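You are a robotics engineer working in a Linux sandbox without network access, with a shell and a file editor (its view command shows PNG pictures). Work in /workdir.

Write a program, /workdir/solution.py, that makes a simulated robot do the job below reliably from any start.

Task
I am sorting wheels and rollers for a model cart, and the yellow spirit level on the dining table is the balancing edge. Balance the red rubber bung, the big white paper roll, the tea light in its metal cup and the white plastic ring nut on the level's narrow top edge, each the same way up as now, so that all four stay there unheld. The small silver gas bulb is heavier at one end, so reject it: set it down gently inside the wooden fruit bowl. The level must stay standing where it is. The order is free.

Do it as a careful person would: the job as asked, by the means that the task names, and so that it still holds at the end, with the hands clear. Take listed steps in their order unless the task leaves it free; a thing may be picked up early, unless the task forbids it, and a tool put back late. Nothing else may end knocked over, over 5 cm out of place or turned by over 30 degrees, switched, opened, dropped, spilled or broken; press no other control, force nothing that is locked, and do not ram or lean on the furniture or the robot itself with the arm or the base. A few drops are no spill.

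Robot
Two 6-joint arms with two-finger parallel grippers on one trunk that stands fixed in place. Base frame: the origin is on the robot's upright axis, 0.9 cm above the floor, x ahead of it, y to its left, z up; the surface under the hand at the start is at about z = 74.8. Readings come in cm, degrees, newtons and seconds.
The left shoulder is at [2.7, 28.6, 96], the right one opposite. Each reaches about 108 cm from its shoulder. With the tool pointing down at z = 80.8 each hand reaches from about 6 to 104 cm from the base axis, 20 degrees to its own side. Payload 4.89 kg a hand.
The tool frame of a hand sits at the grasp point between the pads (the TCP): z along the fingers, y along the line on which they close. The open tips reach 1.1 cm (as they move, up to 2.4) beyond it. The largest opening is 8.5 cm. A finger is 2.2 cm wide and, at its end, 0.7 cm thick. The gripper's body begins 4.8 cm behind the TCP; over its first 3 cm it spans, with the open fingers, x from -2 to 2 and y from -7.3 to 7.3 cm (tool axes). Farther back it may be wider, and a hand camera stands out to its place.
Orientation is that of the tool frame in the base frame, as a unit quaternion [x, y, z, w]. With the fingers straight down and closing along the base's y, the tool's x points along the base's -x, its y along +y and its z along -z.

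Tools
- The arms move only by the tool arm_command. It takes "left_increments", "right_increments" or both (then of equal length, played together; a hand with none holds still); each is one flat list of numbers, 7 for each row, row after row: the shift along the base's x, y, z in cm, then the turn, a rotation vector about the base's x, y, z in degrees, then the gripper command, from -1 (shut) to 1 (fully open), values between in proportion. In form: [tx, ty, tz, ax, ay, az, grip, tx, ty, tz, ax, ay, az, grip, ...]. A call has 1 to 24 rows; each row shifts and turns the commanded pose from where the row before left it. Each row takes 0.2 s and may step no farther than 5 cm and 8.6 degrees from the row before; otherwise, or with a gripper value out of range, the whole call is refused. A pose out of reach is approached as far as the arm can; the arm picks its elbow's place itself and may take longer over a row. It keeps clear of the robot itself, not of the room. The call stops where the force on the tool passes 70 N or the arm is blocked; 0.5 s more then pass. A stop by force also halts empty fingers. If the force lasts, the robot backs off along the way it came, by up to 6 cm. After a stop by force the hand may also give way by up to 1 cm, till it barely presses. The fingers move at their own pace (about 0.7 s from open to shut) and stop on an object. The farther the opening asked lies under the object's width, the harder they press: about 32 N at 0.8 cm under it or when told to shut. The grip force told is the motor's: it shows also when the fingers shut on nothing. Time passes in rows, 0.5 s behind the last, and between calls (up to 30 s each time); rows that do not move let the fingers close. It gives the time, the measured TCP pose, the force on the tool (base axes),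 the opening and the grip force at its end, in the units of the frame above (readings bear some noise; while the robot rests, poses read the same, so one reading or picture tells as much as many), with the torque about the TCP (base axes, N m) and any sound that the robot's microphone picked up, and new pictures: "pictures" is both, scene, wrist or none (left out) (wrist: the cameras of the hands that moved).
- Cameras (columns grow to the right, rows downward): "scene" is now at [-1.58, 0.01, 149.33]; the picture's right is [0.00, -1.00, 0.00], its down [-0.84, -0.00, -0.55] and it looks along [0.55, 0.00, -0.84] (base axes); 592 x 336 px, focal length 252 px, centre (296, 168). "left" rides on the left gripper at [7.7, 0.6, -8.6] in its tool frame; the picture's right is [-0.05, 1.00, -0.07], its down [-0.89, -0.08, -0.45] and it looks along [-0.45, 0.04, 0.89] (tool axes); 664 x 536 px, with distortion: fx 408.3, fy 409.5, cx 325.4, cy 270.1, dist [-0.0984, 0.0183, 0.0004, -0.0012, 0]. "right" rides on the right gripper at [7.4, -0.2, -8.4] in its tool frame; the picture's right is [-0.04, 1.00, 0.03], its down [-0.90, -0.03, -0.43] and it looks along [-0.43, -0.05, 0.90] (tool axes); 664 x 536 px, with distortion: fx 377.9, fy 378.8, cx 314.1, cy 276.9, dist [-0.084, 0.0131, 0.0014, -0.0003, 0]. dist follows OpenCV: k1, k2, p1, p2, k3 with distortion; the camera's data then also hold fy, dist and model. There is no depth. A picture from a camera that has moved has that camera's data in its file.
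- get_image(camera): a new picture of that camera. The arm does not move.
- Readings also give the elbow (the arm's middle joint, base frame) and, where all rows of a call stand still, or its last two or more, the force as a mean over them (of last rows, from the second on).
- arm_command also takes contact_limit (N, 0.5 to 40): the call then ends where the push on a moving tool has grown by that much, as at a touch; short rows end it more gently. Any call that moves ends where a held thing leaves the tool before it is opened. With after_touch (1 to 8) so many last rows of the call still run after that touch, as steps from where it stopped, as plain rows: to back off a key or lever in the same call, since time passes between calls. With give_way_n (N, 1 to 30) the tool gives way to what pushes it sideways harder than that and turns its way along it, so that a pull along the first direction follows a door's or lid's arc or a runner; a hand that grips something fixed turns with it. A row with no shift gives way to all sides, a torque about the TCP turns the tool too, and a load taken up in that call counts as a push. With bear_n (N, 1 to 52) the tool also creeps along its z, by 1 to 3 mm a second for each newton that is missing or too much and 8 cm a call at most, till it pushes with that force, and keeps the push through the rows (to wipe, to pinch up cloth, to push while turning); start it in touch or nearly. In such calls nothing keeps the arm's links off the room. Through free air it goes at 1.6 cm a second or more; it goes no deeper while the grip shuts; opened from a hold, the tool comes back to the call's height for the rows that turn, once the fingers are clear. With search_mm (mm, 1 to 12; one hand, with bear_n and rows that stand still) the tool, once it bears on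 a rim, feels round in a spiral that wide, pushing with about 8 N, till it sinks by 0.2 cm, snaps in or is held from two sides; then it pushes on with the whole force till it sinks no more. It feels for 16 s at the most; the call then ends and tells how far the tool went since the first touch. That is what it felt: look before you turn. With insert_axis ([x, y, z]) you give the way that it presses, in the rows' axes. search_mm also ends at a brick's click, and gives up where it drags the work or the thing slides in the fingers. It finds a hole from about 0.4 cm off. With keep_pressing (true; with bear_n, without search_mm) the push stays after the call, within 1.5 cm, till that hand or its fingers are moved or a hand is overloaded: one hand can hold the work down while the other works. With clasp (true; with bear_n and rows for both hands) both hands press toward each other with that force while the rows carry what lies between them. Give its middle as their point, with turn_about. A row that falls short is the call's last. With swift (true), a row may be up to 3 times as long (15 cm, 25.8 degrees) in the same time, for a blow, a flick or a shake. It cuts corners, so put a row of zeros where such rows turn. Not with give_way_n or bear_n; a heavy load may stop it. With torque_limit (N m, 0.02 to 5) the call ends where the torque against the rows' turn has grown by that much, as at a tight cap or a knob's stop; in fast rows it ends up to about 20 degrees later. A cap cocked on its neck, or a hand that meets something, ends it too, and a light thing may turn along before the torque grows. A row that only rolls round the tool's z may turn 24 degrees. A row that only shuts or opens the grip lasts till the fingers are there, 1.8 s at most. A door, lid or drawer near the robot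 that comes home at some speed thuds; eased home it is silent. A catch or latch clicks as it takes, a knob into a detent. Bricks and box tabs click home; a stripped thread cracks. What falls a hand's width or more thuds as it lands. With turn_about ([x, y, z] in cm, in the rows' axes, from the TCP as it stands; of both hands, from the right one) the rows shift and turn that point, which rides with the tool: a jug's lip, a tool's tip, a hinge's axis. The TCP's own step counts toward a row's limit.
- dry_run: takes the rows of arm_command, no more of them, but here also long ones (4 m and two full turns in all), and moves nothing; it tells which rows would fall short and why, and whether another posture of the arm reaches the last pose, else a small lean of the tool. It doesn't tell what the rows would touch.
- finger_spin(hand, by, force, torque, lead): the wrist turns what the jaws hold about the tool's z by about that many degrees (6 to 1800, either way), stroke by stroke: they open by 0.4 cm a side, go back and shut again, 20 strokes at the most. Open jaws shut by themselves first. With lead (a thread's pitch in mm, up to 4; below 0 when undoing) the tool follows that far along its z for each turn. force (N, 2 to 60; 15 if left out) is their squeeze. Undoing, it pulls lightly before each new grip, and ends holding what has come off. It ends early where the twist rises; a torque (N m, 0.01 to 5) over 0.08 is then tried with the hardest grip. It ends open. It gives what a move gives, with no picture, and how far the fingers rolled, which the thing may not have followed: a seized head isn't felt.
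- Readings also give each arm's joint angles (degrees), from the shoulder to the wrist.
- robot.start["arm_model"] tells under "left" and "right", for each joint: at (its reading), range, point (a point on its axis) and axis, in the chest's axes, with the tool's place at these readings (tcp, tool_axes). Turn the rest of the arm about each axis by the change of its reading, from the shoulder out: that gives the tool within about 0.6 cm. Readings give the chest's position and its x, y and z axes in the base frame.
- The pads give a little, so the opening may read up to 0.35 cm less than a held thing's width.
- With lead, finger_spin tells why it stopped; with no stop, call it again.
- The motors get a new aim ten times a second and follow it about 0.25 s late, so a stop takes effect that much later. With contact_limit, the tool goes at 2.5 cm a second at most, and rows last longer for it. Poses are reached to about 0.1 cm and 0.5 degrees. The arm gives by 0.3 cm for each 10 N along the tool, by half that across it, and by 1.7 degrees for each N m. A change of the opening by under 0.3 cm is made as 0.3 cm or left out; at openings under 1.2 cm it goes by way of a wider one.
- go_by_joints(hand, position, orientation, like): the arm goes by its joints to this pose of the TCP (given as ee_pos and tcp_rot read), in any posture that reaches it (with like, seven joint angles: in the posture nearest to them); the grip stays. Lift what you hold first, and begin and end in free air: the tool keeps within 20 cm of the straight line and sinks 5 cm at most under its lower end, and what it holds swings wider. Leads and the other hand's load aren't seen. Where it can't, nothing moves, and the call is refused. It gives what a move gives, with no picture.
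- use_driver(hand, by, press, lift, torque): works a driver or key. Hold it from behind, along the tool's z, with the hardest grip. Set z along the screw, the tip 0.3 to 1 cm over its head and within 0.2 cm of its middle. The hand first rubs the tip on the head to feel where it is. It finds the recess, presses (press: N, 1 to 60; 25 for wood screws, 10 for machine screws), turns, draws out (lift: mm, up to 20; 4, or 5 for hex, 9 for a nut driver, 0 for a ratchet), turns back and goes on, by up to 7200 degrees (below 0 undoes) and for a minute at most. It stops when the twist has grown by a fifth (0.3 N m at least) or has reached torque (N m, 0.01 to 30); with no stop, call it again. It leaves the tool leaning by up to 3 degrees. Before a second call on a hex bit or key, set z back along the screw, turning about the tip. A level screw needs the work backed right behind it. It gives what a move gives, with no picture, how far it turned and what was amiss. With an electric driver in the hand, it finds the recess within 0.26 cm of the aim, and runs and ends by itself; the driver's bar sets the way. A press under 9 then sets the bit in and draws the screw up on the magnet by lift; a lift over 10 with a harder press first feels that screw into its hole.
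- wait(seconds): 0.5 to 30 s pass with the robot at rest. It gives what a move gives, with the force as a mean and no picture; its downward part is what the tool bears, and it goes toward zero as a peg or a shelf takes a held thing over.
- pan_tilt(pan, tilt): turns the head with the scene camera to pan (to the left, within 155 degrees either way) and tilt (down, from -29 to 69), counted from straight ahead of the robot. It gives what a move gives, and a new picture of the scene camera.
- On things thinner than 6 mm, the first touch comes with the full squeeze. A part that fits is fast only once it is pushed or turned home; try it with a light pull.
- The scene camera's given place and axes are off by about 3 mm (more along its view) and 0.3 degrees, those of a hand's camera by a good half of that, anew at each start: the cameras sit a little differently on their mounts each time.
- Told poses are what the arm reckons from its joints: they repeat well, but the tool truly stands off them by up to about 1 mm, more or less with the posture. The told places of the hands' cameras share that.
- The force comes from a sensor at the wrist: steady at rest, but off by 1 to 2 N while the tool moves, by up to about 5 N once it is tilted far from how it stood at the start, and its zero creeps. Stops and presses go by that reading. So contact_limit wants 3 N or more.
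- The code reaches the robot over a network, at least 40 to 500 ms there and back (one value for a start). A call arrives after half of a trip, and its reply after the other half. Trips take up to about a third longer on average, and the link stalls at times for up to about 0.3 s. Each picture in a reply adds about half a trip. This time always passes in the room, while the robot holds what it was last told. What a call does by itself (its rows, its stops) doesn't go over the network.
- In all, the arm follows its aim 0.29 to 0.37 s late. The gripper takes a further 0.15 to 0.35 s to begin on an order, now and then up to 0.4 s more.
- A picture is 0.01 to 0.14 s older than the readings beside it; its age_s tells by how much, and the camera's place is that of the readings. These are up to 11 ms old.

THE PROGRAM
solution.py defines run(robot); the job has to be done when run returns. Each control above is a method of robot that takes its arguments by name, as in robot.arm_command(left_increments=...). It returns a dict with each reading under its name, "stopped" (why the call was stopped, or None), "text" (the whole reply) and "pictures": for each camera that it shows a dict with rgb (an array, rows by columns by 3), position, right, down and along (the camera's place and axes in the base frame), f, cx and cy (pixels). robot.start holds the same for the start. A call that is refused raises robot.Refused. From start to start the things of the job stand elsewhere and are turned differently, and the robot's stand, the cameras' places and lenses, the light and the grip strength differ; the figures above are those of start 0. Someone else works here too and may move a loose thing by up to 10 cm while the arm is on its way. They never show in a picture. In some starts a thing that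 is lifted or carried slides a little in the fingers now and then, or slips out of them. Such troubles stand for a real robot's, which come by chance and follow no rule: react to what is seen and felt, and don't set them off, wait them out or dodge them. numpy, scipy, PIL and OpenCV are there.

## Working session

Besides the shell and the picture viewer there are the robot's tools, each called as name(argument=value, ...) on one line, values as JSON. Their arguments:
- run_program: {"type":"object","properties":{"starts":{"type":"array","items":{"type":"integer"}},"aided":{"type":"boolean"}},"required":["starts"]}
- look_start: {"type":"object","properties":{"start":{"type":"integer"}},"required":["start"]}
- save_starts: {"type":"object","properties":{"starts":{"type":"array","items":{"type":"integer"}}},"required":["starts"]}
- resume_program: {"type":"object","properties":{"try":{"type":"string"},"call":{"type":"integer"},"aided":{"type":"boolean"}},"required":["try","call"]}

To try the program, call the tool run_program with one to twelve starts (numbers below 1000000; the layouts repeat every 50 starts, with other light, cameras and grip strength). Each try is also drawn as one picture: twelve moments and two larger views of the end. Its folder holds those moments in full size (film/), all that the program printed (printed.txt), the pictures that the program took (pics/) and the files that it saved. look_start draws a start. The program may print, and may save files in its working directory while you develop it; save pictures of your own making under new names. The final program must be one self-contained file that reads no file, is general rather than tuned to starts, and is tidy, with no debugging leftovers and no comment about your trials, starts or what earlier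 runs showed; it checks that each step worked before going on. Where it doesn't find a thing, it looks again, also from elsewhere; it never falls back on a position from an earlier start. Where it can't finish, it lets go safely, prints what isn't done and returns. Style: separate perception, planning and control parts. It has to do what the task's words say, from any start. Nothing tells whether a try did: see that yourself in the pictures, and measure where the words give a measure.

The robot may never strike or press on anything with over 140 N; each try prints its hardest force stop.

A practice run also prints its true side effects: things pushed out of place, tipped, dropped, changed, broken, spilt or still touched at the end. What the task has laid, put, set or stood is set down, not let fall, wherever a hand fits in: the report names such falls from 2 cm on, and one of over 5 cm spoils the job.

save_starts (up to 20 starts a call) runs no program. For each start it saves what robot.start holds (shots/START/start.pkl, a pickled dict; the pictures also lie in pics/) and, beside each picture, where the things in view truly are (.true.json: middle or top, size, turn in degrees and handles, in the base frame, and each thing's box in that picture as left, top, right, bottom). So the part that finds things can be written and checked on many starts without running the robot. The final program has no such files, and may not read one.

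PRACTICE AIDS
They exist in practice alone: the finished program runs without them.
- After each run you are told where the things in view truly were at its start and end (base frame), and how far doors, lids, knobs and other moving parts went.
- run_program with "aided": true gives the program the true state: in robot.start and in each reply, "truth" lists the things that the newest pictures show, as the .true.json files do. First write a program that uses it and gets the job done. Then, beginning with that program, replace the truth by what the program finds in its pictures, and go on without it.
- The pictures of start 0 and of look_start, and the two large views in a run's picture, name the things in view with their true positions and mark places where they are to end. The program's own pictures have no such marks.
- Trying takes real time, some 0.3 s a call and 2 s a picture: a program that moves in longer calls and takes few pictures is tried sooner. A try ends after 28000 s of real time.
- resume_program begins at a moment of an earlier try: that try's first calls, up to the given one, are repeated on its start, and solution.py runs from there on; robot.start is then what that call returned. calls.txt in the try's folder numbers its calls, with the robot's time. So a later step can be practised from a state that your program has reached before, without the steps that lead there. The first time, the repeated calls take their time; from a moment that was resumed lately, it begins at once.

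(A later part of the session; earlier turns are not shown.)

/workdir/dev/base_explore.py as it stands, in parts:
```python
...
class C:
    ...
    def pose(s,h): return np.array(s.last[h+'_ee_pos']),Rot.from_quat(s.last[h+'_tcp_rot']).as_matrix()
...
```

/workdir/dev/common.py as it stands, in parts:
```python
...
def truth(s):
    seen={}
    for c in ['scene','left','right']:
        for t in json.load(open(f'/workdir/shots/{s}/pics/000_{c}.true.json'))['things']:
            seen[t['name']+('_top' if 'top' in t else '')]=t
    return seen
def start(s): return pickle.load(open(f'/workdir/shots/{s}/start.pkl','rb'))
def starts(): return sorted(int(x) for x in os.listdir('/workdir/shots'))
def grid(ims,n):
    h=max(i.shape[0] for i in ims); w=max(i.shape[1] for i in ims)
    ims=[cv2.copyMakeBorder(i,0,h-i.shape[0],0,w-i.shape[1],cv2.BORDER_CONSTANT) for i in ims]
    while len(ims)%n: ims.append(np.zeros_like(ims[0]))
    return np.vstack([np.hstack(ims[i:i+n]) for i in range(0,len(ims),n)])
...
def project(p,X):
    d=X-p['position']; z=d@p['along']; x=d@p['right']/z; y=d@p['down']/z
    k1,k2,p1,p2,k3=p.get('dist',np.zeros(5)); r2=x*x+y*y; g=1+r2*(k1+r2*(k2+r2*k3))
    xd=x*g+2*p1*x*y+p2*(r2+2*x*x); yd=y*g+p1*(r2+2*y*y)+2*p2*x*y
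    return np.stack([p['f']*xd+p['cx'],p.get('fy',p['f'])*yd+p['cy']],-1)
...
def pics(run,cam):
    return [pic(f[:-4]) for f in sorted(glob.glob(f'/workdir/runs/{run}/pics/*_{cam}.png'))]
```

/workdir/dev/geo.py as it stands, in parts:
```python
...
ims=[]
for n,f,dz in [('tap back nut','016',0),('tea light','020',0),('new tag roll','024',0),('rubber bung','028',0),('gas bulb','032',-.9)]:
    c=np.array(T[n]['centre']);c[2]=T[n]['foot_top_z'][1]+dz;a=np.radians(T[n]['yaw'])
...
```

View /tmp/a.png

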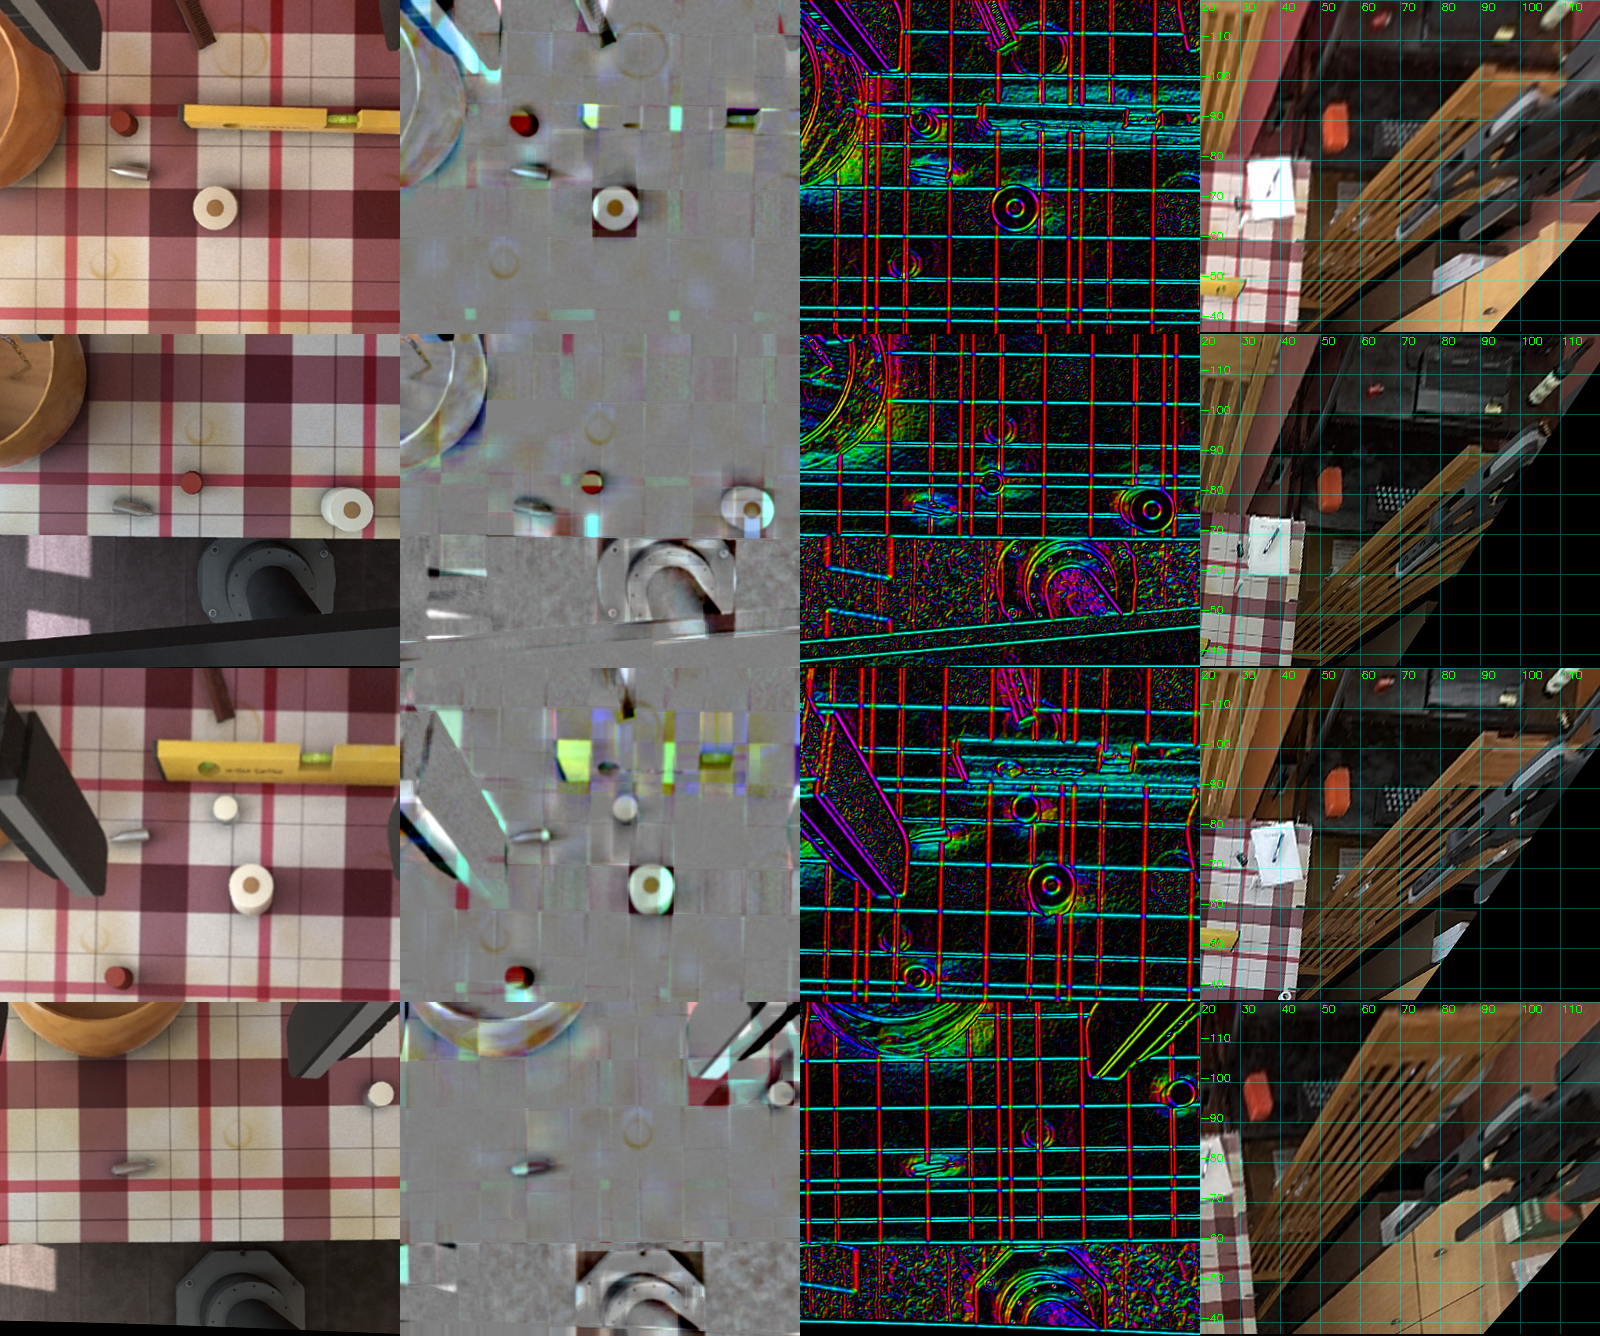

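```bash
cd /workdir/dev; df -h /workdir | tail -1; cat > p0_head.py <<'E'
"""Balance four round things on a spirit level and lay a gas bulb into a fruit bowl.

Models      shapes of the things, in their own frames
Perception  fits the shapes' outlines to the edges in the pictures
Planning    arm kinematics, clearances, grasps, places and paths
Control     motions, and the job's steps with their checks

Lengths are in cm and angles in degrees; poses are in the base frame.
"""
from dataclasses import dataclass, replace
from functools import cached_property
from itertools import product

import cv2
import numpy as np
from scipy import ndimage
from scipy.spatial import cKDTree
from scipy.spatial.transform import Rotation

X, Y, Z = np.eye(3)


# ======================================================================================
# Geometry
# ======================================================================================

def unit(vectors):
    return vectors / (np.linalg.norm(vectors, axis=-1, keepdims=True) + 1e-9)


def turn(axis, degrees):
    return Rotation.from_rotvec(np.asarray(axis) * degrees, degrees=True).as_matrix()


def heading(vector):
    return float(np.degrees(np.arctan2(vector[1], vector[0])))


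def flat_distance(a, b):
    return np.linalg.norm((np.asarray(a) - b)[..., :2], axis=-1)


def steps(span, step):
    """Evenly spaced values from -span to span, zero among them."""
    count = int(round(span / step))
    return np.arange(-count, count + 1) * step


def polyline(corners, spacing):
    """Evenly spread points on a chain of straight pieces, and the directions there."""
    points, directions = [], []
    corners = np.asarray(corners, float)
    for a, b in zip(corners, corners[1:]):
        count = max(1, int(round(np.linalg.norm(b - a) / spacing)))
        points.append(a + np.outer((np.arange(count) + 0.5) / count, b - a))
        directions.append(np.tile(unit(b - a), (count, 1)))
    return np.vstack(points), np.vstack(directions)


def circle(radius, height, spacing):
    """Points on a circle about the z axis, and the directions there."""
    angles = np.linspace(0, 2 * np.pi, int(2 * np.pi * radius / spacing) + 1, endpoint=False)
    outward = np.outer(np.cos(angles), X) + np.outer(np.sin(angles), Y)
    return radius * outward + height * Z, np.cross(Z, outward)


def joined(curves):
    return tuple(np.vstack(part) for part in zip(*curves))


@dataclass(frozen=True, eq=False)
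class Pose:
    position: np.ndarray
    rotation: np.ndarray

    def to_world(self, points):
        return points @ self.rotation.T + self.position

    def to_local(self, points):
        return (points - self.position) @ self.rotation

    def shifted(self, shift):
        return Pose(self.position + shift, self.rotation)

    def turned(self, rotation):
        return Pose(self.position, rotation @ self.rotation)

    def inverse(self):
        return Pose(-self.position @ self.rotation, self.rotation.T)

    def __matmul__(self, other):
        return Pose(self.to_world(other.position), self.rotation @ other.rotation)

    def way_to(self, other):
        """The shift and the rotation vector that lead to the other pose."""
        rotation = Rotation.from_matrix(other.rotation @ self.rotation.T)
        return other.position - self.position, rotation.as_rotvec(degrees=True)


E
cat > t_height.py <<'E'
from common import *
def hp(p):
    g=np.log(p['rgb'][...,1].astype(np.float32)+12); h=cv2.GaussianBlur(g,(0,0),1)-cv2.GaussianBlur(g,(0,0),3)
    w=np.percentile(p['rgb'][...,0],85)
    ok=cv2.erode((cv2.GaussianBlur(p['rgb'][...,0],(0,0),1)>.35*w).astype(np.uint8),np.ones((11,11)))
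    return np.clip(h,-.05,.05)*ok
for s in [0,2,3,5,8,9,11,12,16,17,18,19]:
    z0=truth(s)['gas bulb']['foot_top_z'][0]; out=[]
    for cam in('left','right'):
        P=pics(f'004_start{s}',cam)[1:]; H=[hp(p) for p in P]
        cy=np.mean([p['position'][1] for p in P])
        x,y=np.meshgrid(np.arange(30,90,.41),np.arange(cy-35,cy+35,.41))
        zs=np.arange(72,79,.1); sc=[]
        for z in zs:
            S=[]
            for p,h in zip(P,H):
                m=project(p,np.dstack([x,y,x*0+z])).astype(np.float32); S.append(cv2.remap(h,m,None,cv2.INTER_LINEAR))
            S=np.array(S); sc.append([(S.sum(0)**2-(S**2).sum(0)).sum(),(S[0]*S[1]+S[2]*S[3]).sum(),(S[0]*S[3]+S[2]*S[1]).sum()])
        out+=list(zs[np.argmax(sc,0)]-z0)
    print(s,np.round(out,2))
E
python3 t_height.py
```

```text
/dev/vda        252G  1.7G   80G   3% /
0 [0.2 0.1 0.2 0.1 0.1 0.1]
2 [-0.  -0.  -0.  -0.3 -0.2 -0.3]
3 [ 0.4  0.3  0.4  0.1 -0.   0.1]
5 [0.1 0.2 0.1 0.3 0.3 0.3]
8 [-0.3 -0.3 -0.3  0.4  0.4  0.4]
9 [-0.4 -0.4 -0.4 -0.  -0.1 -0. ]
11 [-0.2 -0.5 -0.1  0.3  0.2  0.4]
12 [-0.  -0.1 -0.  -0.   0.1 -0. ]
16 [ 0.1  0.1  0.1 -0.  -0.  -0. ]
17 [ 0.1 -0.   0.2 -0.   0.1 -0.1]
18 [-0.2 -0.2 -0.2  0.2  0.2  0.2]
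19 [-0.2 -0.2 -0.2 -0.1 -0.1 -0. ]
```

```bash
cd /workdir/dev; cat > t_pad.py <<'E'
from common import *
from scipy.spatial.transform import Rotation as Rot
ims=[]
for s,h in [(0,'left'),(1,'right'),(2,'left'),(3,'right')]:
    d=start(s);p=d['pictures'][h];R=Rot.from_quat(d[h+'_tcp_rot']).as_matrix();t=np.array(d[h+'_ee_pos'])
    im=cv2.resize((255*(p['rgb'][290:,:,::-1]/255.)**.6).astype(np.uint8),None,fx=1.45,fy=1.45,interpolation=cv2.INTER_CUBIC)
    for sg in(1,-1):
        for x in(-1.1,1.1):
            for y in(4.26,4.96):
                for z in(1.1,1.1-3.75):
                    u=project(p,t+R@np.array([x,sg*y,z])); cv2.circle(im,(int((u[0]+.5)*1.45),int((u[1]-290+.5)*1.45)),2,(0,255,0),-1)
        for q in[(1.3,6,1.2),(2,7.5,-3),(2,4,-2.5),(2,1,-5)]:
            u=project(p,t+R@(np.array(q)*[1,sg,1])); cv2.circle(im,(int((u[0]+.5)*1.45),int((u[1]-290+.5)*1.45)),3,(0,255,255),-1)
    ims.append(im)
cv2.imwrite('/tmp/a.png',grid(ims,2))
E
python3 t_pad.py
```

```text
(no output)
```

View /tmp/a.png

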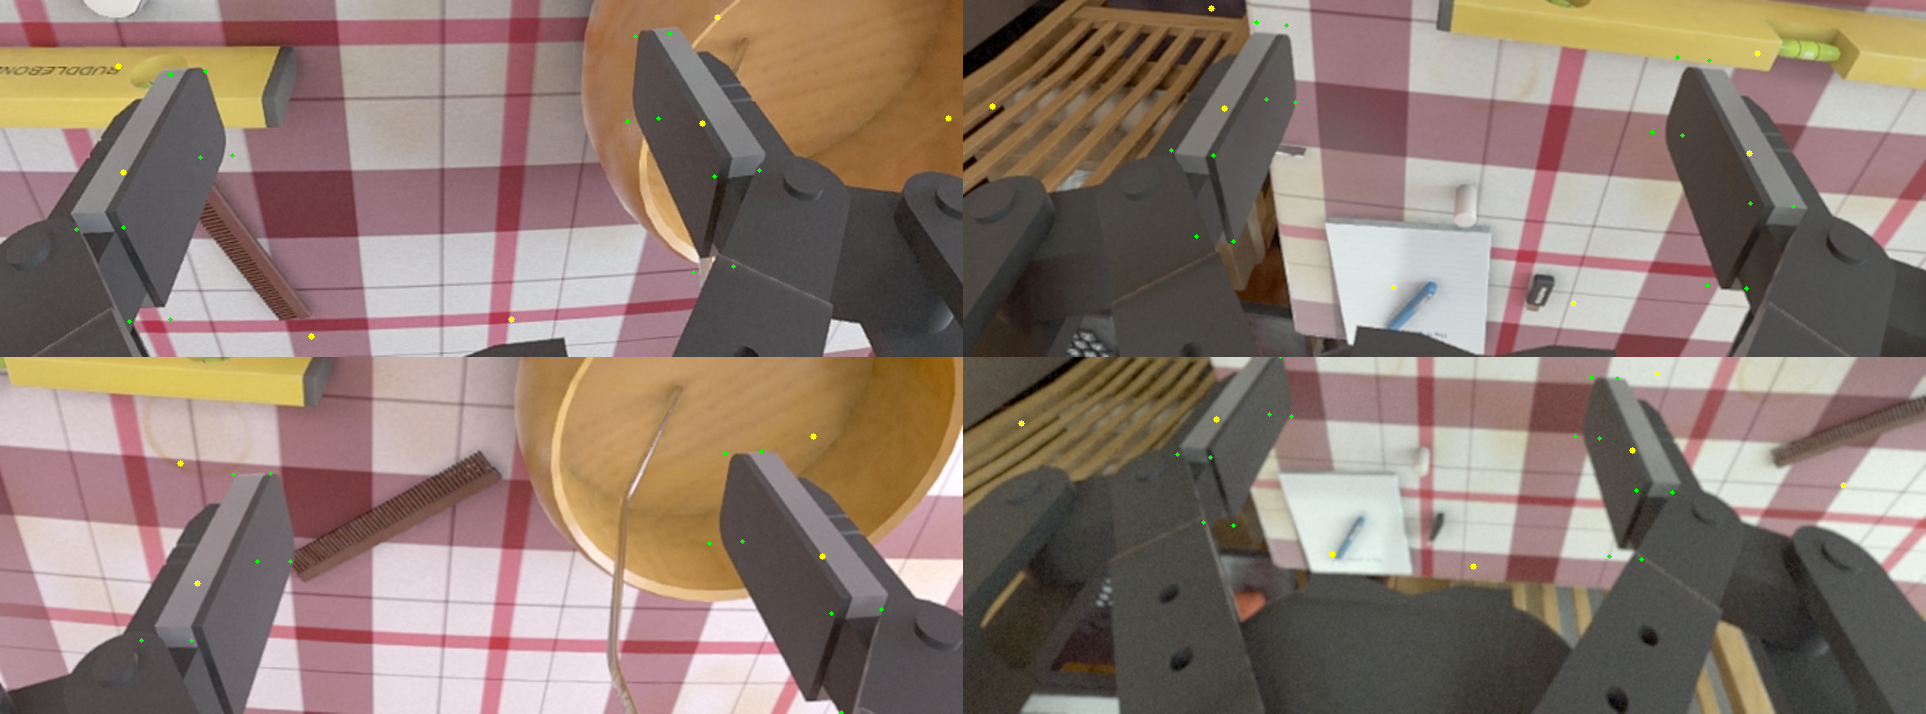

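```bash
cd /workdir/dev; cat > p1_models.py <<'E'
# ======================================================================================
# Models
# ======================================================================================

@dataclass(frozen=True, eq=False)
class Turned:
    """A body that is round about its z axis."""
    name: str
    profile: tuple              # (z, radius) from one end to the other
    colour: str
    core: float = 0.0           # radius of the hole or core that shows on the end faces
    spacing: float = 0.15

    @property
    def radius(self):
        return max(radius for _, radius in self.profile)

    @property
    def length(self):
        return self.profile[-1][0] - self.profile[0][0]

    def outline(self, eye):
        """The edges that show from the eye, as points and directions."""
        toward = unit(eye * (1, 1, 0) + 1e-6 * X)
        aside, distance = np.cross(Z, toward), eye @ toward + 1e-6
        curves, horizons = [], []
        for (z0, r0), (z1, r1) in zip(self.profile, self.profile[1:]):
            cosine = (r0 + (r1 - r0) / (z1 - z0) * (eye[2] - z0)) / distance
            horizons.append(cosine)
            if abs(cosine) < 1:
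                for side in (-1, 1):
                    out = cosine * toward + side * np.sqrt(1 - cosine ** 2) * aside
                    curves.append(polyline([r0 * out + z0 * Z, r1 * out + z1 * Z], self.spacing))
        for end, facing in ((0, -1), (-1, 1)):
            z, radius = self.profile[end]
            points, directions = circle(radius, z, self.spacing)
            face_shows = facing * (eye[2] - z) > 0.2 * distance
            shown = face_shows | (points @ toward > radius * horizons[end])
            curves.append((points[shown], directions[shown]))
            if face_shows and self.core:
                curves.append(circle(self.core, z, self.spacing))
        return joined(curves)

    def patch(self, eye):
        """Points at which the body shows its own colour to the eye."""
        if abs(unit(eye)[2]) > 0.6 and self.length < 2 * self.radius:
            z, radius = self.profile[-1 if eye[2] > 0 else 0]
            return circle((radius + self.core) / 2, z, 0.3)[0]
        ends = [0.7 * z * Z + radius * unit(eye * (1, 1, 0))
                for z, radius in (self.profile[0], self.profile[-1])]
        return polyline(ends, 0.15)[0]

    @cached_property
    def surface(self):
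        (z0, _), (z1, _) = self.profile[0], self.profile[-1]
        section = polyline([(z0, 0), *self.profile, (z1, 0)], 0.4)[0]
        return np.vstack([circle(r, z, 0.4)[0] for z, r in [*section, *self.profile]])


class Level:
    """The spirit level: x along it, the origin in the middle of its foot."""
    name = "spirit level"
    half_length, half_width, height = 22.5, 1.1, 5.2
    cap, notch = 21.7, 2.4      # where the end caps begin, and where the vial's notch ends

    def outline(self, eye):
        w, h = self.half_width, self.height
        lines = [[(end * x, -w, h), (end * x, w, h)]
                 for end in (-1, 1) for x in (self.notch, self.cap)]
        for side, end in product((-1, 1), repeat=2):
            z = 0 if side * eye[1] > w else h
            lines.append([(end * self.notch, side * w, z), (end * self.cap, side * w, z)])
        return joined([polyline(line, 0.12 if i < 4 else 0.4) for i, line in enumerate(lines)])

    @cached_property
    def surface(self):
        w, h = self.half_width, self.height
        section = polyline([(0, -w, 0), (0, -w, h), (0, w, h), (0, w, 0)], 0.4)[0]
        return np.vstack([section + x * X for x in steps(self.half_length, 0.45)])


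class Bowl:
    """The fruit bowl, the origin in the middle of its foot."""
    name = "fruit bowl"
    rim_height, rim_radii, floor = 9.6, (11.5, 12.15), 1.2
    wall = ((0, 10.5), (2.5, 12.7), (5.2, 13.35), (7.5, 13.0), (9.6, 12.15), (9.6, 11.5),
            (5.2, 12.2), (2.8, 11.0), (1.2, 8.8))

    def outline(self, eye):
        return joined([circle(radius, self.rim_height, 0.6) for radius in self.rim_radii])

    @cached_property
    def surface(self):
        section = polyline(self.wall, 0.6)[0]
        return np.vstack([circle(r, z, 0.6)[0] for z, r in [*section, *self.wall]])


class Hook:
    """The bowl's wire banana hook, in the bowl's frame; it bows out along x."""
    name = "banana hook"
    thickness = 0.5
    curve = ((2.3, 1.2), (2.6, 2.5), (4.0, 4.0), (8.4, 8.8), (11.6, 19.5), (10.4, 29.0),
             (5.0, 35.3), (-1.5, 36.4), (-5.3, 34.0), (-5.9, 32.5), (-5.0, 30.8), (-2.5, 30.6),
             (1.0, 32.1))

    @cached_property
    def wire(self):
        return polyline([(x, 0, z) for x, z in self.curve], 0.5)

    def outline(self, eye):
        points, directions = self.wire
        aside = unit(np.cross(directions, eye - points)) * self.thickness / 2
        return joined([(points + aside, directions), (points - aside, directions)])

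    @property
    def surface(self):
        return self.wire[0]


@dataclass(frozen=True)
class Fingers:
    """The gripper's fingers at some opening, in the tool's frame."""
    opening: float

    @property
    def tip(self):
        """How far the tips reach beyond the TCP; they swing on links as they shut."""
        return float(np.sqrt(5.7 ** 2 - (self.opening / 2 - 0.6) ** 2) - 3.27)

    def outline(self, eye):
        lines = []
        tip, heel = self.tip, self.tip - 3.75
        for side in (-1, 1):
            inner, outer = side * self.opening / 2, side * (self.opening / 2 + 0.7)
            lines += [[(1.1, inner, tip - 0.3), (1.1, inner, heel), (1.1, outer, heel),
                       (1.1, outer, tip - 0.3)],
                      [(-1.1, inner, tip - 0.3), (-1.1, inner, heel), (1.1, inner, heel)],
                      [(-0.8, inner, tip), (0.8, inner, tip)],
                      [(1.0, inner, tip - 0.1), (1.0, outer, tip - 0.1)]]
        return joined([polyline(line, 0.1) for line in lines])

    def blocks(self):
        """Corners of convex blocks that together enclose what the hand's camera sees of it."""
        half, tip = self.opening / 2, self.tip
        pad = list(product((-1.2, 1.2), (half - 0.05, half + 0.9), (tip + 0.1, tip - 4)))
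        back = list(product((-1.0, 1.0), (half, half + 1.9), (tip - 0.7, tip - 4)))
        links = [*product((-2.0, 2.0), (half + 0.1, half + 3.5), (tip - 3.6,)),
                 *product((-2.0, 2.0), (0.5, 7.5), (-8.0,))]
        palm = list(product((-2.0, 2.0), (-2.0, 2.0), (-6.0, -8.0)))
        return [np.array(block) * (1, side, 1)
                for block in (pad, back, links, palm) for side in (-1, 1)]


BUNG = Turned("rubber bung", ((-1.4, 1.78), (1.4, 1.48)), "red")
ROLL = Turned("paper roll", ((-2.25, 3.0), (2.25, 3.0)), "white", core=1.23, spacing=0.2)
TEA_LIGHT = Turned("tea light", ((-0.75, 1.86), (0.75, 1.82)), "white")
NUT = Turned("ring nut", ((-0.6, 1.88), (0.6, 1.88)), "white", core=1.17)
BULB = Turned("gas bulb", ((-3.1, 0.95), (1.2, 0.95), (2.4, 0.45), (3.2, 0.45)), "silver")
WHEELS = (ROLL, NUT, TEA_LIGHT, BUNG)
LEVEL, BOWL, HOOK = Level(), Bowl(), Hook()


@dataclass(frozen=True, eq=False)
class Thing:
    """A shape at a pose, and how well the pictures bear that out."""
    shape: object
    pose: Pose
    scale: float = 1.0
    score: float = 0.0

    @property
    def position(self):
        return self.pose.position

    @property
    def axis(self):
        return self.pose.rotation[:, 2]

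    def outline(self, eye):
        points, directions = self.shape.outline(self.pose.to_local(eye) / self.scale)
        return self.pose.to_world(points * self.scale), directions @ self.pose.rotation.T

    def surface(self):
        return self.pose.to_world(self.shape.surface * self.scale)


E
cat > p2_core.py <<'E'
# ======================================================================================
# Perception
# ======================================================================================

class View:
    """One picture with its camera. A hand's picture also knows where its own fingers are."""

    def __init__(self, picture, correction=0.0, fingers=None):
        self.eye = np.array(picture["position"], float) + correction
        self.axes = np.array([picture[key] for key in ("right", "down", "along")], float)
        self.focal = picture["f"], picture.get("fy", picture["f"])
        self.centre = picture["cx"] - 0.5, picture["cy"] - 0.5
        self.distortion = [float(k) for k in picture.get("dist", [0] * 5)]
        rgb = cv2.GaussianBlur(np.asarray(picture["rgb"], np.float32), (0, 0), 1.0)
        darkest = rgb.min(axis=2)
        low, high = np.percentile(darkest, (80, 97))
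        self.colour = rgb / (rgb[(darkest >= low) & (darkest <= high)].mean(axis=0) + 1e-3)
        self.free = np.zeros(rgb.shape[:2], np.float32)
        self.free[3:-3, 3:-3] = 1
        self._edges = {}
        if fingers is not None:
            for block in fingers.shape.blocks():
                self.hide(fingers.pose.to_world(block))

    def project(self, points):
        local = ((points - self.eye) @ self.axes.T).astype(np.float32)
        depth = np.maximum(local[..., 2], 0.5)
        x, y = local[..., 0] / depth, local[..., 1] / depth
        k1, k2, p1, p2, k3 = self.distortion
        r2 = np.minimum(x * x + y * y, 2.5)
        gain = 1 + r2 * (k1 + r2 * (k2 + r2 * k3)) + 2 * (p1 * y + p2 * x)
        return np.stack([(x * gain + p2 * r2) * self.focal[0] + self.centre[0],
                         (y * gain + p1 * r2) * self.focal[1] + self.centre[1]], axis=-1)

    def hide(self, points):
        """Leaves out the part of the picture that a convex body covers."""
        cv2.fillConvexPoly(self.free, cv2.convexHull(self.project(points)).astype(np.int32), 0)

    def resolution(self, point):
        """Pixels for each cm at a point."""
        return self.focal[0] / max((point - self.eye) @ self.axes[2], 1.0)

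    def shows(self, points):
        """The share of the points that lie in the free part of the picture."""
        return float(sample(self.free, self.project(np.atleast_2d(points))).mean())

    @cached_property
    def log_colour(self):
        return np.log(self.colour + 0.07)

    def edges(self, blur):
        """The picture's edge field, spread out by about so many pixels."""
        grade = max(0, int(round(2 * np.log2(max(blur, 0.1) / 0.5))))
        if grade not in self._edges:
            self._edges[grade] = (cv2.GaussianBlur(self.edges(0), (0, 0), 0.5 * 2 ** (grade / 2))
                                  if grade else edge_field(*gradients(self.log_colour)))
        return self._edges[grade]


def sample(image, pixels):
    """The image's values at the pixels, zero outside of it."""
    rows = pixels.reshape(-1, *pixels.shape[-2:]).astype(np.float32)
    values = cv2.remap(image, rows, None, cv2.INTER_LINEAR)
    return values.reshape(pixels.shape[:-1] + image.shape[2:])


def gradients(image):
    return cv2.Scharr(image, -1, 1, 0) / 32, cv2.Scharr(image, -1, 0, 1) / 32


def edge_field(gx, gy):
    """Edges as vectors of length 0 to 1 at twice the angle of their normals."""
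    field = np.dstack([(gx * gx - gy * gy).sum(axis=2), (2 * gx * gy).sum(axis=2)])
    crest = cv2.dilate(np.hypot(field[..., 0], field[..., 1]), np.ones((3, 3), np.uint8))
    return field / (crest + 0.03 ** 2)[..., None]


def edge_support(view, thing, shifts, slack):
    """How much of the thing's outline lies on edges, for each shift of the thing."""
    points, directions = thing.outline(view.eye)
    along = view.project(points + 0.05 * directions) - view.project(points)
    weights = np.linalg.norm(along, axis=1) / np.linalg.norm(along, axis=1).sum()
    dx, dy = unit(along).T
    pixels = view.project(points + shifts[:, None])
    field = sample(view.edges(slack * view.resolution(points.mean(axis=0))), pixels)
    agreement = field[..., 0] * (dy * dy - dx * dx) - field[..., 1] * (2 * dx * dy)
    free = sample(view.free, pixels)
    return (np.maximum(agreement, 0.3 * agreement) * free) @ weights / np.maximum(free @ weights, 0.6)


def fuse(scores):
    """The mean over the better views, as a thing may be hidden in some."""
    return np.sort(scores, axis=0)[-3:].mean(axis=0)


def support(views, thing, shifts=np.zeros((1, 3)), slack=0.0):
    return fuse([edge_support(view, thing, shifts, slack) for view in views])


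def best_match(views, guesses, span, step, axes=(X, Y)):
    """The best of the guesses, each shifted over a grid along the axes."""
    shifts = np.array(list(product(steps(span, step), repeat=len(axes)))) @ np.array(axes)
    scores = np.array([support(views, guess, shifts, step / 2) for guess in guesses])
    i, j = np.unravel_index(scores.argmax(), scores.shape)
    return replace(guesses[i], pose=guesses[i].pose.shifted(shifts[j]), score=float(scores[i, j]))


def turned_copies(thing, angles, axis=Z):
    return [replace(thing, pose=thing.pose.turned(turn(axis, angle))) for angle in angles]


def refine(views, thing, step, axes=(X, Y), turn_axis=None, resize=False):
    """Fits a thing in ever finer steps: its place, and its turn and size if asked."""
    while step > 0.02:
        thing = best_match(views, [thing], 2 * step, step, axes)
        guesses = []
        if turn_axis is not None or resize:
            change = steps(2 * step, step) / np.abs(thing.shape.surface).max()
        if turn_axis is not None:
            guesses += turned_copies(thing, np.degrees(change), turn_axis)
        if resize:
            guesses += [replace(thing, scale=float(scale))
                        for scale in np.unique(np.clip(thing.scale + change / 2, 0.92, 1.08))]
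        if guesses:
            thing = best_match(views, guesses, step, step, axes)
        step /= 2
    return replace(thing, score=float(support(views, thing)[0]))


E
cat > build.sh <<'E'
cd /workdir/dev; cat p[0-9]_*.py > sol.py
E
sh build.sh; cat > t_pad2.py <<'E'
from common import *
from sol import *
import sol,time
P=dict(xn=1.1,xf=-1.1,i=0.,o=.7,tip=0.,heel=-3.75,rz=-.1)
class F:
    def __init__(s,P): s.P=P
    def outline(s,eye):
        P=s.P;lines=[];t=Fingers(8.52).tip;tip=t+P['tip'];heel=t+P['heel'];xn=P['xn'];xf=P['xf']
        for side in(-1,1):
            inner,outer=side*(4.26+P['i']),side*(4.26+P['o'])
            lines += [[(xn, inner, tip - 0.4), (xn, inner, heel), (xn, outer, heel),(xn, outer, tip - 0.4)],
                      [(xf, inner, tip - 0.4), (xf, inner, heel), (xn, inner, heel)],
                      [(-0.7, inner, tip), (0.7, inner, tip)],
                      [(1.0, inner, t+P['rz']), (1.0, outer, t+P['rz'])]]
        return joined([polyline(l,.1) for l in lines])
D=[]
for s in starts():
    d=start(s)
    for h in('left','right'):
        D.append([View(d['pictures'][h]),Pose(np.array(d[h+'_ee_pos']),Rotation.from_quat(d[h+'_tcp_rot']).as_matrix()),None,s,h])
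for it in range(4):
    for e in D:
        t=best_match([e[0]],[Thing(F(P),e[1])],.6,.15,(X,Y,Z)) if it<2 else replace(e[2],shape=F(P))
        e[2]=refine([e[0]],t,.1,(X,Y,Z))
    off=np.array([e[2].position-e[1].position for e in D]); sc=[e[2].score for e in D]
    print(off.mean(0),off.std(0),np.mean(sc),np.min(sc))
    for k in P:
        vs=P[k]+steps(.12,.02); P[k]=round(float(vs[np.argmax([np.mean([support([e[0]],replace(e[2],shape=F({**P,k:v})))[0] for e in D]) for v in vs])]),3)
    print(P)
for e,o in zip(D,off):
    if e[3] in [0,2,3,5,8,9,11,12,16,17,18,19]: print(e[3],e[4],np.round(o,2),round(e[2].score,2))
E
time python3 t_pad2.py
```

```text
[-0.06447368  0.04802632  0.02171053] [0.14902441 0.10620263 0.18656971] 0.6031263870628256 0.5442067384719849
{'xn': 1.1, 'xf': -1.04, 'i': 0.0, 'o': 0.68, 'tip': -0.04, 'heel': -3.75, 'rz': -0.2}
[-0.06776316  0.04769737  0.01776316] [0.14927543 0.10600224 0.18786437] 0.6995165073557904 0.6266067028045654
{'xn': 1.1, 'xf': -1.04, 'i': 0.0, 'o': 0.68, 'tip': -0.04, 'heel': -3.75, 'rz': -0.2}
[-0.06776316  0.04769737  0.01776316] [0.14927543 0.10600224 0.18786437] 0.6995165073557904 0.6266067028045654
{'xn': 1.1, 'xf': -1.04, 'i': 0.0, 'o': 0.68, 'tip': -0.04, 'heel': -3.75, 'rz': -0.2}
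[-0.06776316  0.04769737  0.01776316] [0.14927543 0.10600224 0.18786437] 0.6995165073557904 0.6266067028045654
{'xn': 1.1, 'xf': -1.04, 'i': 0.0, 'o': 0.68, 'tip': -0.04, 'heel': -3.75, 'rz': -0.2}
0 left [-0.35  0.05  0.05] 0.72
0 right [-0.07  0.    0.13] 0.73
2 left [-0.15  0.15 -0.07] 0.72
2 right [ 0.4  -0.05 -0.2 ] 0.67
3 left [-0.1   0.07  0.35] 0.74
3 right [-0.25  0.12  0.03] 0.63
5 left [-0.32  0.05  0.05] 0.69
5 right [-0.2   0.03  0.2 ] 0.72
8 left [ 0.05 -0.03 -0.27] 0.75
8 right [-0.23 -0.02  0.3 ] 0.7
9 left [ 0.22  0.12 -0.35] 0.73
9 right [ 0.15 -0.12  0.08] 0.66
11 left [ 0.02  0.   -0.07] 0.71
11 right [-0.45  0.1   0.42] 0.65
12 left [-0.17  0.12 -0.02] 0.74
12 right [-0.1   0.05  0.03] 0.7
16 left [-0.3   0.12  0.05] 0.74
16 right [-0.05  0.07 -0.07] 0.69
17 left [-0.07  0.07  0.18] 0.7
17 right [-0.1   0.25 -0.05] 0.73
18 left [ 0.07  0.12 -0.2 ] 0.72
18 right [ 0.03 -0.1   0.2 ] 0.7
19 left [ 0.05 -0.02 -0.18] 0.74
19 right [-0.12 -0.05 -0.02] 0.66
real	0m21.801s
user	0m19.963s
sys	0m1.944s
```

```bash
cd /workdir/dev; python3 - <<'E'
s=open('p1_models.py').read()
s=s.replace('''            lines += [[(1.1, inner, tip - 0.3), (1.1, inner, heel), (1.1, outer, heel),
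                       (1.1, outer, tip - 0.3)],
                      [(-1.1, inner, tip - 0.3), (-1.1, inner, heel), (1.1, inner, heel)],
                      [(-0.8, inner, tip), (0.8, inner, tip)],
                      [(1.0, inner, tip - 0.1), (1.0, outer, tip - 0.1)]]
''','''            lines += [[(1.1, inner, tip - 0.45), (1.1, inner, heel), (1.1, outer, heel),
                       (1.1, outer, tip - 0.45)],
                      [(-1.05, inner, tip - 0.45), (-1.05, inner, heel), (1.1, inner, heel)],
                      [(-0.7, inner, tip - 0.04), (0.7, inner, tip - 0.04)],
                      [(1.0, inner, tip - 0.2), (1.0, outer, tip - 0.2)]]
''').replace('self.opening / 2 + 0.7)','self.opening / 2 + 0.68)')
s=s.replace('''            if abs(cosine) < 1:
                for side in (-1, 1):
                    out = cosine * toward + side * np.sqrt(1 - cosine ** 2) * aside
                    curves.append(polyline([r0 * out + z0 * Z, r1 * out + z1 * Z], self.spacing))
''','''            angles = [-np.arccos(cosine), np.arccos(cosine)] if abs(cosine) < 1 else []
            if self.colour == "silver" and r0 == r1 == self.radius:
                angles += [-0.65, -0.2, 0.2, 0.65]      # reflections streak along polished metal
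            for angle in angles:
                out = np.cos(angle) * toward + np.sin(angle) * aside
                curves.append(polyline([r0 * out + z0 * Z, r1 * out + z1 * Z], self.spacing))
''')
open('p1_models.py','w').write(s)
E
cat > p3_find.py <<'E'
def camera_error(picture, fingers):
    """How far a hand's camera sits off its told place, in tool axes, seen from its fingers."""
    views = [View(picture)]
    seen = refine(views, best_match(views, [fingers], 0.6, 0.15, (X, Y, Z)), 0.1, (X, Y, Z))
    return -fingers.pose.to_local(seen.position) if seen.score > 0.4 else np.zeros(3)


def nearest(views, points, count=5):
    """The views that show the points from closest by."""
    points = np.atleast_2d(points)
    showing = [view for view in views if view.shows(points) > 0.35]
    return sorted(showing, key=lambda view: np.linalg.norm(view.eye - points.mean(axis=0)))[:count]


def plane_grid(height, cell, angle=0.0):
    """A level grid of points over all that the arms can reach in front of the robot."""
    x, y = np.meshgrid(steps(44, cell), steps(78, cell), indexing="ij")
    return Pose(np.array([60, 0, height]), turn(Z, angle)).to_world(np.dstack([x, y, 0 * x]))


def laid_flat(views, images, grid):
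    """Each view's image on a grid, and where each view is free there."""
    pixels = [view.project(grid) for view in views]
    return (np.array([sample(image, at) for image, at in zip(images, pixels)]),
            np.array([sample(view.free, at) for view, at in zip(views, pixels)]))


@dataclass(frozen=True, eq=False)
class Table:
    height: float
    border: np.ndarray
    weave: float                # heading of the cloth's stripes

    def inset(self, point):
        """How far inside the table's border a point lies."""
        return cv2.pointPolygonTest(self.border, (float(point[0]), float(point[1])), True)


def find_table(views):
    """The table lies at the height at which the views agree on the cloth's pattern."""
    patterns = []
    for view in views:
        green = view.log_colour[..., 1]
        lit = cv2.erode(view.free * (view.colour[..., 0] > 0.35), np.ones((11, 11), np.uint8))
        patterns.append(np.clip(green - cv2.GaussianBlur(green, (0, 0), 3), -0.05, 0.05) * lit)

    def agreement(height):
        flat = laid_flat(views, patterns, plane_grid(height, 0.6, 25))[0]
        return (flat.sum(axis=0) ** 2 - (flat ** 2).sum(axis=0)).sum()

    height = 75.0
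    for span, step in ((5.0, 0.5), (0.4, 0.05)):
        height = max(height + steps(span, step), key=agreement)

    grid = plane_grid(height, 0.25)
    flat, free = laid_flat(views, patterns, grid)
    gx, gy = gradients(cv2.GaussianBlur(flat.sum(axis=0), (0, 0), 1.0))
    weave = np.degrees(np.angle(((gy + 1j * gx) ** 4).sum())) / 4
    flat, free = laid_flat(views, [view.colour[..., 0] for view in views], grid)
    bright = (np.where(free > 0.99, flat, 1).min(axis=0) > 0.3) & (free.sum(axis=0) > 1.5)
    bright = ndimage.binary_opening(ndimage.binary_closing(bright, iterations=3), iterations=10)
    parts, _ = ndimage.label(bright)
    cloth = parts == np.bincount(parts[bright], minlength=2).argmax()
    return Table(float(height), cv2.convexHull(grid[cloth][:, :2].astype(np.float32)), weave)


def warm_map(views, grid):
    """The share of the views that see yellow or wood at each point of a grid."""
    warm = [np.float32(view.log_colour[..., 1] - view.log_colour[..., 2] > 0.3) for view in views]
    flat, free = laid_flat(views, warm, grid)
    return (flat * free).sum(axis=0) / np.maximum(free.sum(axis=0), min(2, len(views)))


def best_spot(image, grid, inside, around):
    """Where a map is highest within one mask and lowest within another."""
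    kernel = np.float32(inside / inside.sum() - around / around.sum())
    response = cv2.filter2D(image, -1, kernel, borderType=cv2.BORDER_CONSTANT)
    return response.max(), grid[np.unravel_index(response.argmax(), response.shape)]


def find_level(views, table):
    grid = plane_grid(table.height + LEVEL.height / 2, 0.5)
    warm = warm_map(views, grid)
    x, y = np.meshgrid(steps(28, 0.5), steps(28, 0.5), indexing="ij")
    spots = []
    for angle in range(0, 180, 3):
        along, across, _ = np.abs(np.dstack([x, y, 0 * x]) @ turn(Z, angle)).transpose(2, 0, 1)
        bar = (along < LEVEL.cap) & (across < LEVEL.half_width)
        flanks = (along < 27) & (across < 5.5) & ((across > 3) | (along > LEVEL.half_length))
        spots.append((*best_spot(warm, grid, bar, flanks), angle))
    contrast, spot, angle = max(spots, key=lambda entry: entry[0])
    level = Thing(LEVEL, Pose(spot - LEVEL.height / 2 * Z, turn(Z, angle)))
    views = nearest(views, level.surface())
    if contrast < 0.35 or not views:
        return None
    level = best_match(views, turned_copies(level, steps(3, 0.75)), 2.0, 0.25)
    level = refine(views, level, 0.15, turn_axis=Z, resize=True)
    return level if level.score > 0.45 else None


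def find_bowl(views, table):
    grid = plane_grid(table.height + 7, 0.5)
    radius = np.hypot(*np.meshgrid(steps(18, 0.5), steps(18, 0.5)))
    contrast, spot = best_spot(warm_map(views, grid), grid, (radius > 8) & (radius < 13),
                               (radius > 14) & (radius < 18))
    bowl = Thing(BOWL, Pose(spot - 7 * Z, np.eye(3)))
    views = nearest(views, bowl.surface())
    if contrast < 0.35 or not views:
        return None
    bowl = best_match(views, [replace(bowl, scale=s) for s in 1 + steps(0.06, 0.02)], 3.0, 0.3)
    bowl = refine(views, bowl, 0.15, resize=True)
    return bowl if bowl.score > 0.25 else None


def find_hook(views, bowl):
    """The hook is fixed in the bowl, so only its heading is open."""
    guesses = turned_copies(replace(bowl, shape=HOOK), np.arange(0, 360, 2.0))
    scores = [np.mean([edge_support(view, guess, np.zeros((1, 3)), 0.15) for view in views])
              for guess in guesses]
    return replace(guesses[int(np.argmax(scores))], score=float(max(scores)))


def busy_spots(views, table, big_things):
    """Places on the table with edges that the cloth's stripes don't explain, the busiest first."""
    cell = 0.2
    grid = plane_grid(table.height, cell, table.weave)
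    busy = []
    for view in views:
        pixels = view.project(grid)
        odd = []
        for along, gradient in enumerate(gradients(sample(view.log_colour, pixels))):
            strength = np.moveaxis(np.linalg.norm(gradient, axis=2), along, -1)
            stripe = ndimage.median_filter(strength.ravel(), 75).reshape(strength.shape)
            odd.append(np.moveaxis(np.maximum(strength - 2 * stripe, 0), -1, along))
        strength = np.minimum(np.hypot(*odd), 0.06) / 0.06
        free = cv2.erode(sample(view.free, pixels), np.ones((5, 5), np.uint8))
        busy.append(cv2.GaussianBlur(strength * free, (0, 0), 1.3 / cell))
    busy = fuse(busy)
    peaks = (busy == ndimage.maximum_filter(busy, 15)) & (busy > 0.1)
    spots = grid[peaks][np.argsort(-busy[peaks])]
    footprints = cKDTree(np.vstack([thing.surface() for thing in big_things])[:, :2])
    return [(spot, b) for spot, b in zip(spots, np.sort(-busy[peaks])) if table.inset(spot) > 0 and footprints.query(spot[:2])[0] > 1]


E
sh build.sh; cat > t_survey.py <<'E'
from common import *
from sol import *
import time,sys
def load(run):
    log=pickle.load(open(f'/workdir/runs/{run}/log.pkl','rb')); V=[]
    for h in('left','right'):
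        P=pics(run,h)[1:]
        F=[Thing(Fingers(d[h+'_grip_width']),Pose(np.array(d[h+'_ee_pos']),Rotation.from_quat(d[h+'_tcp_rot']).as_matrix())) for d in log[-4:]]
        err=np.median([camera_error(p,f) for p,f in zip(P,F)],0)
        V+=[View(p,f.pose.rotation@err,f) for p,f in zip(P,F)]
    return V
S=[0,2,3,5,8,9,11,12,16,17,18,19]
if __name__=='__main__':
  ims=[]
  for s in S:
    T=truth(s); t0=time.time(); V=load(f'004_start{s}'); t1=time.time()
    tb=find_table(V); t2=time.time(); lv=find_level(V,tb); bw=find_bowl(V,tb); hk=find_hook(nearest(V,bw.surface())+[View(pics(f'004_start{s}','scene')[1])],bw); t3=time.time()
    sp=busy_spots(V,tb,[lv,bw]); t4=time.time()
    print(s,'dz %.2f'%(tb.height-T['gas bulb']['foot_top_z'][0]),'weave %.1f'%tb.weave,'lv',np.round((lv.position-T['spirit level']['centre'])[:2],2),round((heading(lv.pose.rotation[:,0])-T['spirit level']['yaw']+90)%180-90,1),'%.3f %.2f'%(lv.scale,lv.score),
      'bowl',np.round((bw.position-T['fruit bowl_top']['top'])[:2],2),'%.3f %.2f'%(bw.scale,bw.score),'hook',round((heading(hk.pose.rotation[:,0])-T['fruit bowl_top']['yaw']+180)%360-180,1),'%.2f'%hk.score,len(sp),np.round(np.diff([t0,t1,t2,t3,t4]),1))
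    out=[]
    for n in['rubber bung','new tag roll','tea light','tap back nut','gas bulb']:
        d=[flat_distance(x,np.array(T[n]['centre'])) for x,b in sp]; i=int(np.argmin(d)); out.append('%d:%.1f/%.2f'%(i,d[i],-sp[i][1]))
    print('     ',out)
    g=plane_grid(tb.height,.33)[::-1,::-1]; fl,fr=laid_flat(V,[v.colour for v in V],g); im=np.clip((fl*fr[...,None]).sum(0)/(fr.sum(0)[...,None]+1e-3)*200,0,255).astype(np.uint8)[:,:,::-1].copy()
    px=lambda q:(int((g[0,0,1]-q[1])/.33),int((g[0,0,0]-q[0])/.33))
    cv2.polylines(im,[np.array([px(q) for q in tb.border[:,0]])],True,(0,255,0))
    for x,b in sp: cv2.circle(im,px(x),int(-b*25),(255,0,0))
    ims.append(im)
  cv2.imwrite('/tmp/a.png',grid(ims,4))
E
python3 t_survey.py
```

```text
0 dz -0.10 weave -4.4 lv [-0.06  0.01] 0.5 1.002 0.77 bowl [0.21 0.19] 1.021 0.49 hook -2.0 0.10 57 [0.8 0.6 1.1 0.4]
      ['2:0.8/0.59', '5:1.2/0.48', '4:1.7/0.49', '0:0.5/0.75', '1:0.9/0.61']
2 dz -0.05 weave -6.4 lv [ 0.11 -0.14] 0.5 1.000 0.70 bowl [0.23 0.26] 1.012 0.48 hook -3.0 0.12 56 [0.8 0.5 1.  0.4]
      ['3:1.2/0.58', '10:1.7/0.41', '4:2.0/0.58', '0:1.0/0.65', '6:1.1/0.48']
3 dz -0.10 weave 1.5 lv [ 0.05 -0.08] 0.0 1.002 0.69 bowl [0.2 0.4] 1.010 0.50 hook -3.0 0.12 58 [0.8 0.5 1.  0.4]
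      ['1:1.1/0.70', '4:2.0/0.57', '7:1.0/0.43', '0:0.5/0.79', '5:1.0/0.49']
5 dz 0.10 weave -4.6 lv [0.09 0.1 ] 0.3 0.998 0.72 bowl [0.26 0.12] 1.010 0.51 hook -0.0 0.12 43 [0.7 0.6 1.  0.4]
      ['2:0.9/0.59', '1:1.0/0.61', '8:1.2/0.46', '5:0.6/0.51', '0:1.1/0.64']
8 dz 0.05 weave 4.2 lv [0.04 0.  ] 0.3 1.000 0.77 bowl [0.09 0.23] 1.009 0.55 hook 1.0 0.17 40 [0.8 0.5 1.  0.4]
      ['3:0.7/0.63', '4:2.5/0.52', '9:1.5/0.36', '1:0.6/0.65', '0:1.4/0.73']
9 dz -0.05 weave -3.0 lv [-0.08 -0.07] -0.2 1.001 0.75 bowl [0.02 0.24] 1.004 0.55 hook -2.0 0.18 57 [0.8 0.5 1.  0.4]
      ['4:0.8/0.59', '2:1.9/0.60', '6:1.5/0.53', '0:0.8/0.71', '1:0.7/0.68']
11 dz 0.20 weave 1.7 lv [-0.14  0.06] 0.0 0.994 0.63 bowl [0.06 0.01] 1.003 0.66 hook -1.0 0.20 40 [0.7 0.5 0.9 0.4]
      ['2:1.0/0.60', '4:2.2/0.54', '5:1.2/0.50', '1:0.3/0.67', '0:0.2/0.77']
12 dz -0.20 weave 4.5 lv [0.19 0.01] -0.3 1.002 0.76 bowl [0.02 0.15] 1.012 0.50 hook -2.0 0.16 54 [0.8 0.5 0.8 0.4]
      ['4:0.3/0.58', '8:2.2/0.47', '1:1.6/0.59', '0:0.6/0.75', '3:1.1/0.59']
16 dz -0.20 weave -3.8 lv [ 0.21 -0.12] 0.2 0.998 0.74 bowl [0.27 0.31] 1.014 0.53 hook -1.0 0.12 28 [0.8 0.5 0.9 0.4]
      ['6:1.0/0.53', '3:2.2/0.60', '4:0.9/0.57', '1:0.9/0.72', '0:0.5/0.73']
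17 dz -0.10 weave -5.5 lv [0.16 0.04] -0.4 1.000 0.71 bowl [0.24 0.26] 1.023 0.47 hook -2.0 0.19 54 [0.8 0.5 0.9 0.4]
      ['1:0.8/0.60', '6:2.0/0.52', '5:1.7/0.53', '0:0.5/0.78', '3:1.2/0.59']
18 dz -0.05 weave 1.9 lv [ 0.04 -0.11] -0.1 0.999 0.78 bowl [0.06 0.01] 1.009 0.52 hook 1.0 0.22 50 [0.7 0.5 0.8 0.4]
      ['2:1.2/0.67', '7:2.4/0.49', '6:2.3/0.57', '0:0.9/0.79', '3:0.3/0.63']
19 dz 0.05 weave 0.7 lv [ 0.01 -0.13] -0.1 0.999 0.69 bowl [ 0.19 -0.1 ] 1.006 0.59 hook 1.0 0.15 48 [0.7 0.5 0.9 0.4]
      ['2:1.2/0.66', '3:2.5/0.60', '7:2.2/0.43', '1:0.1/0.76', '0:0.9/0.80']
```

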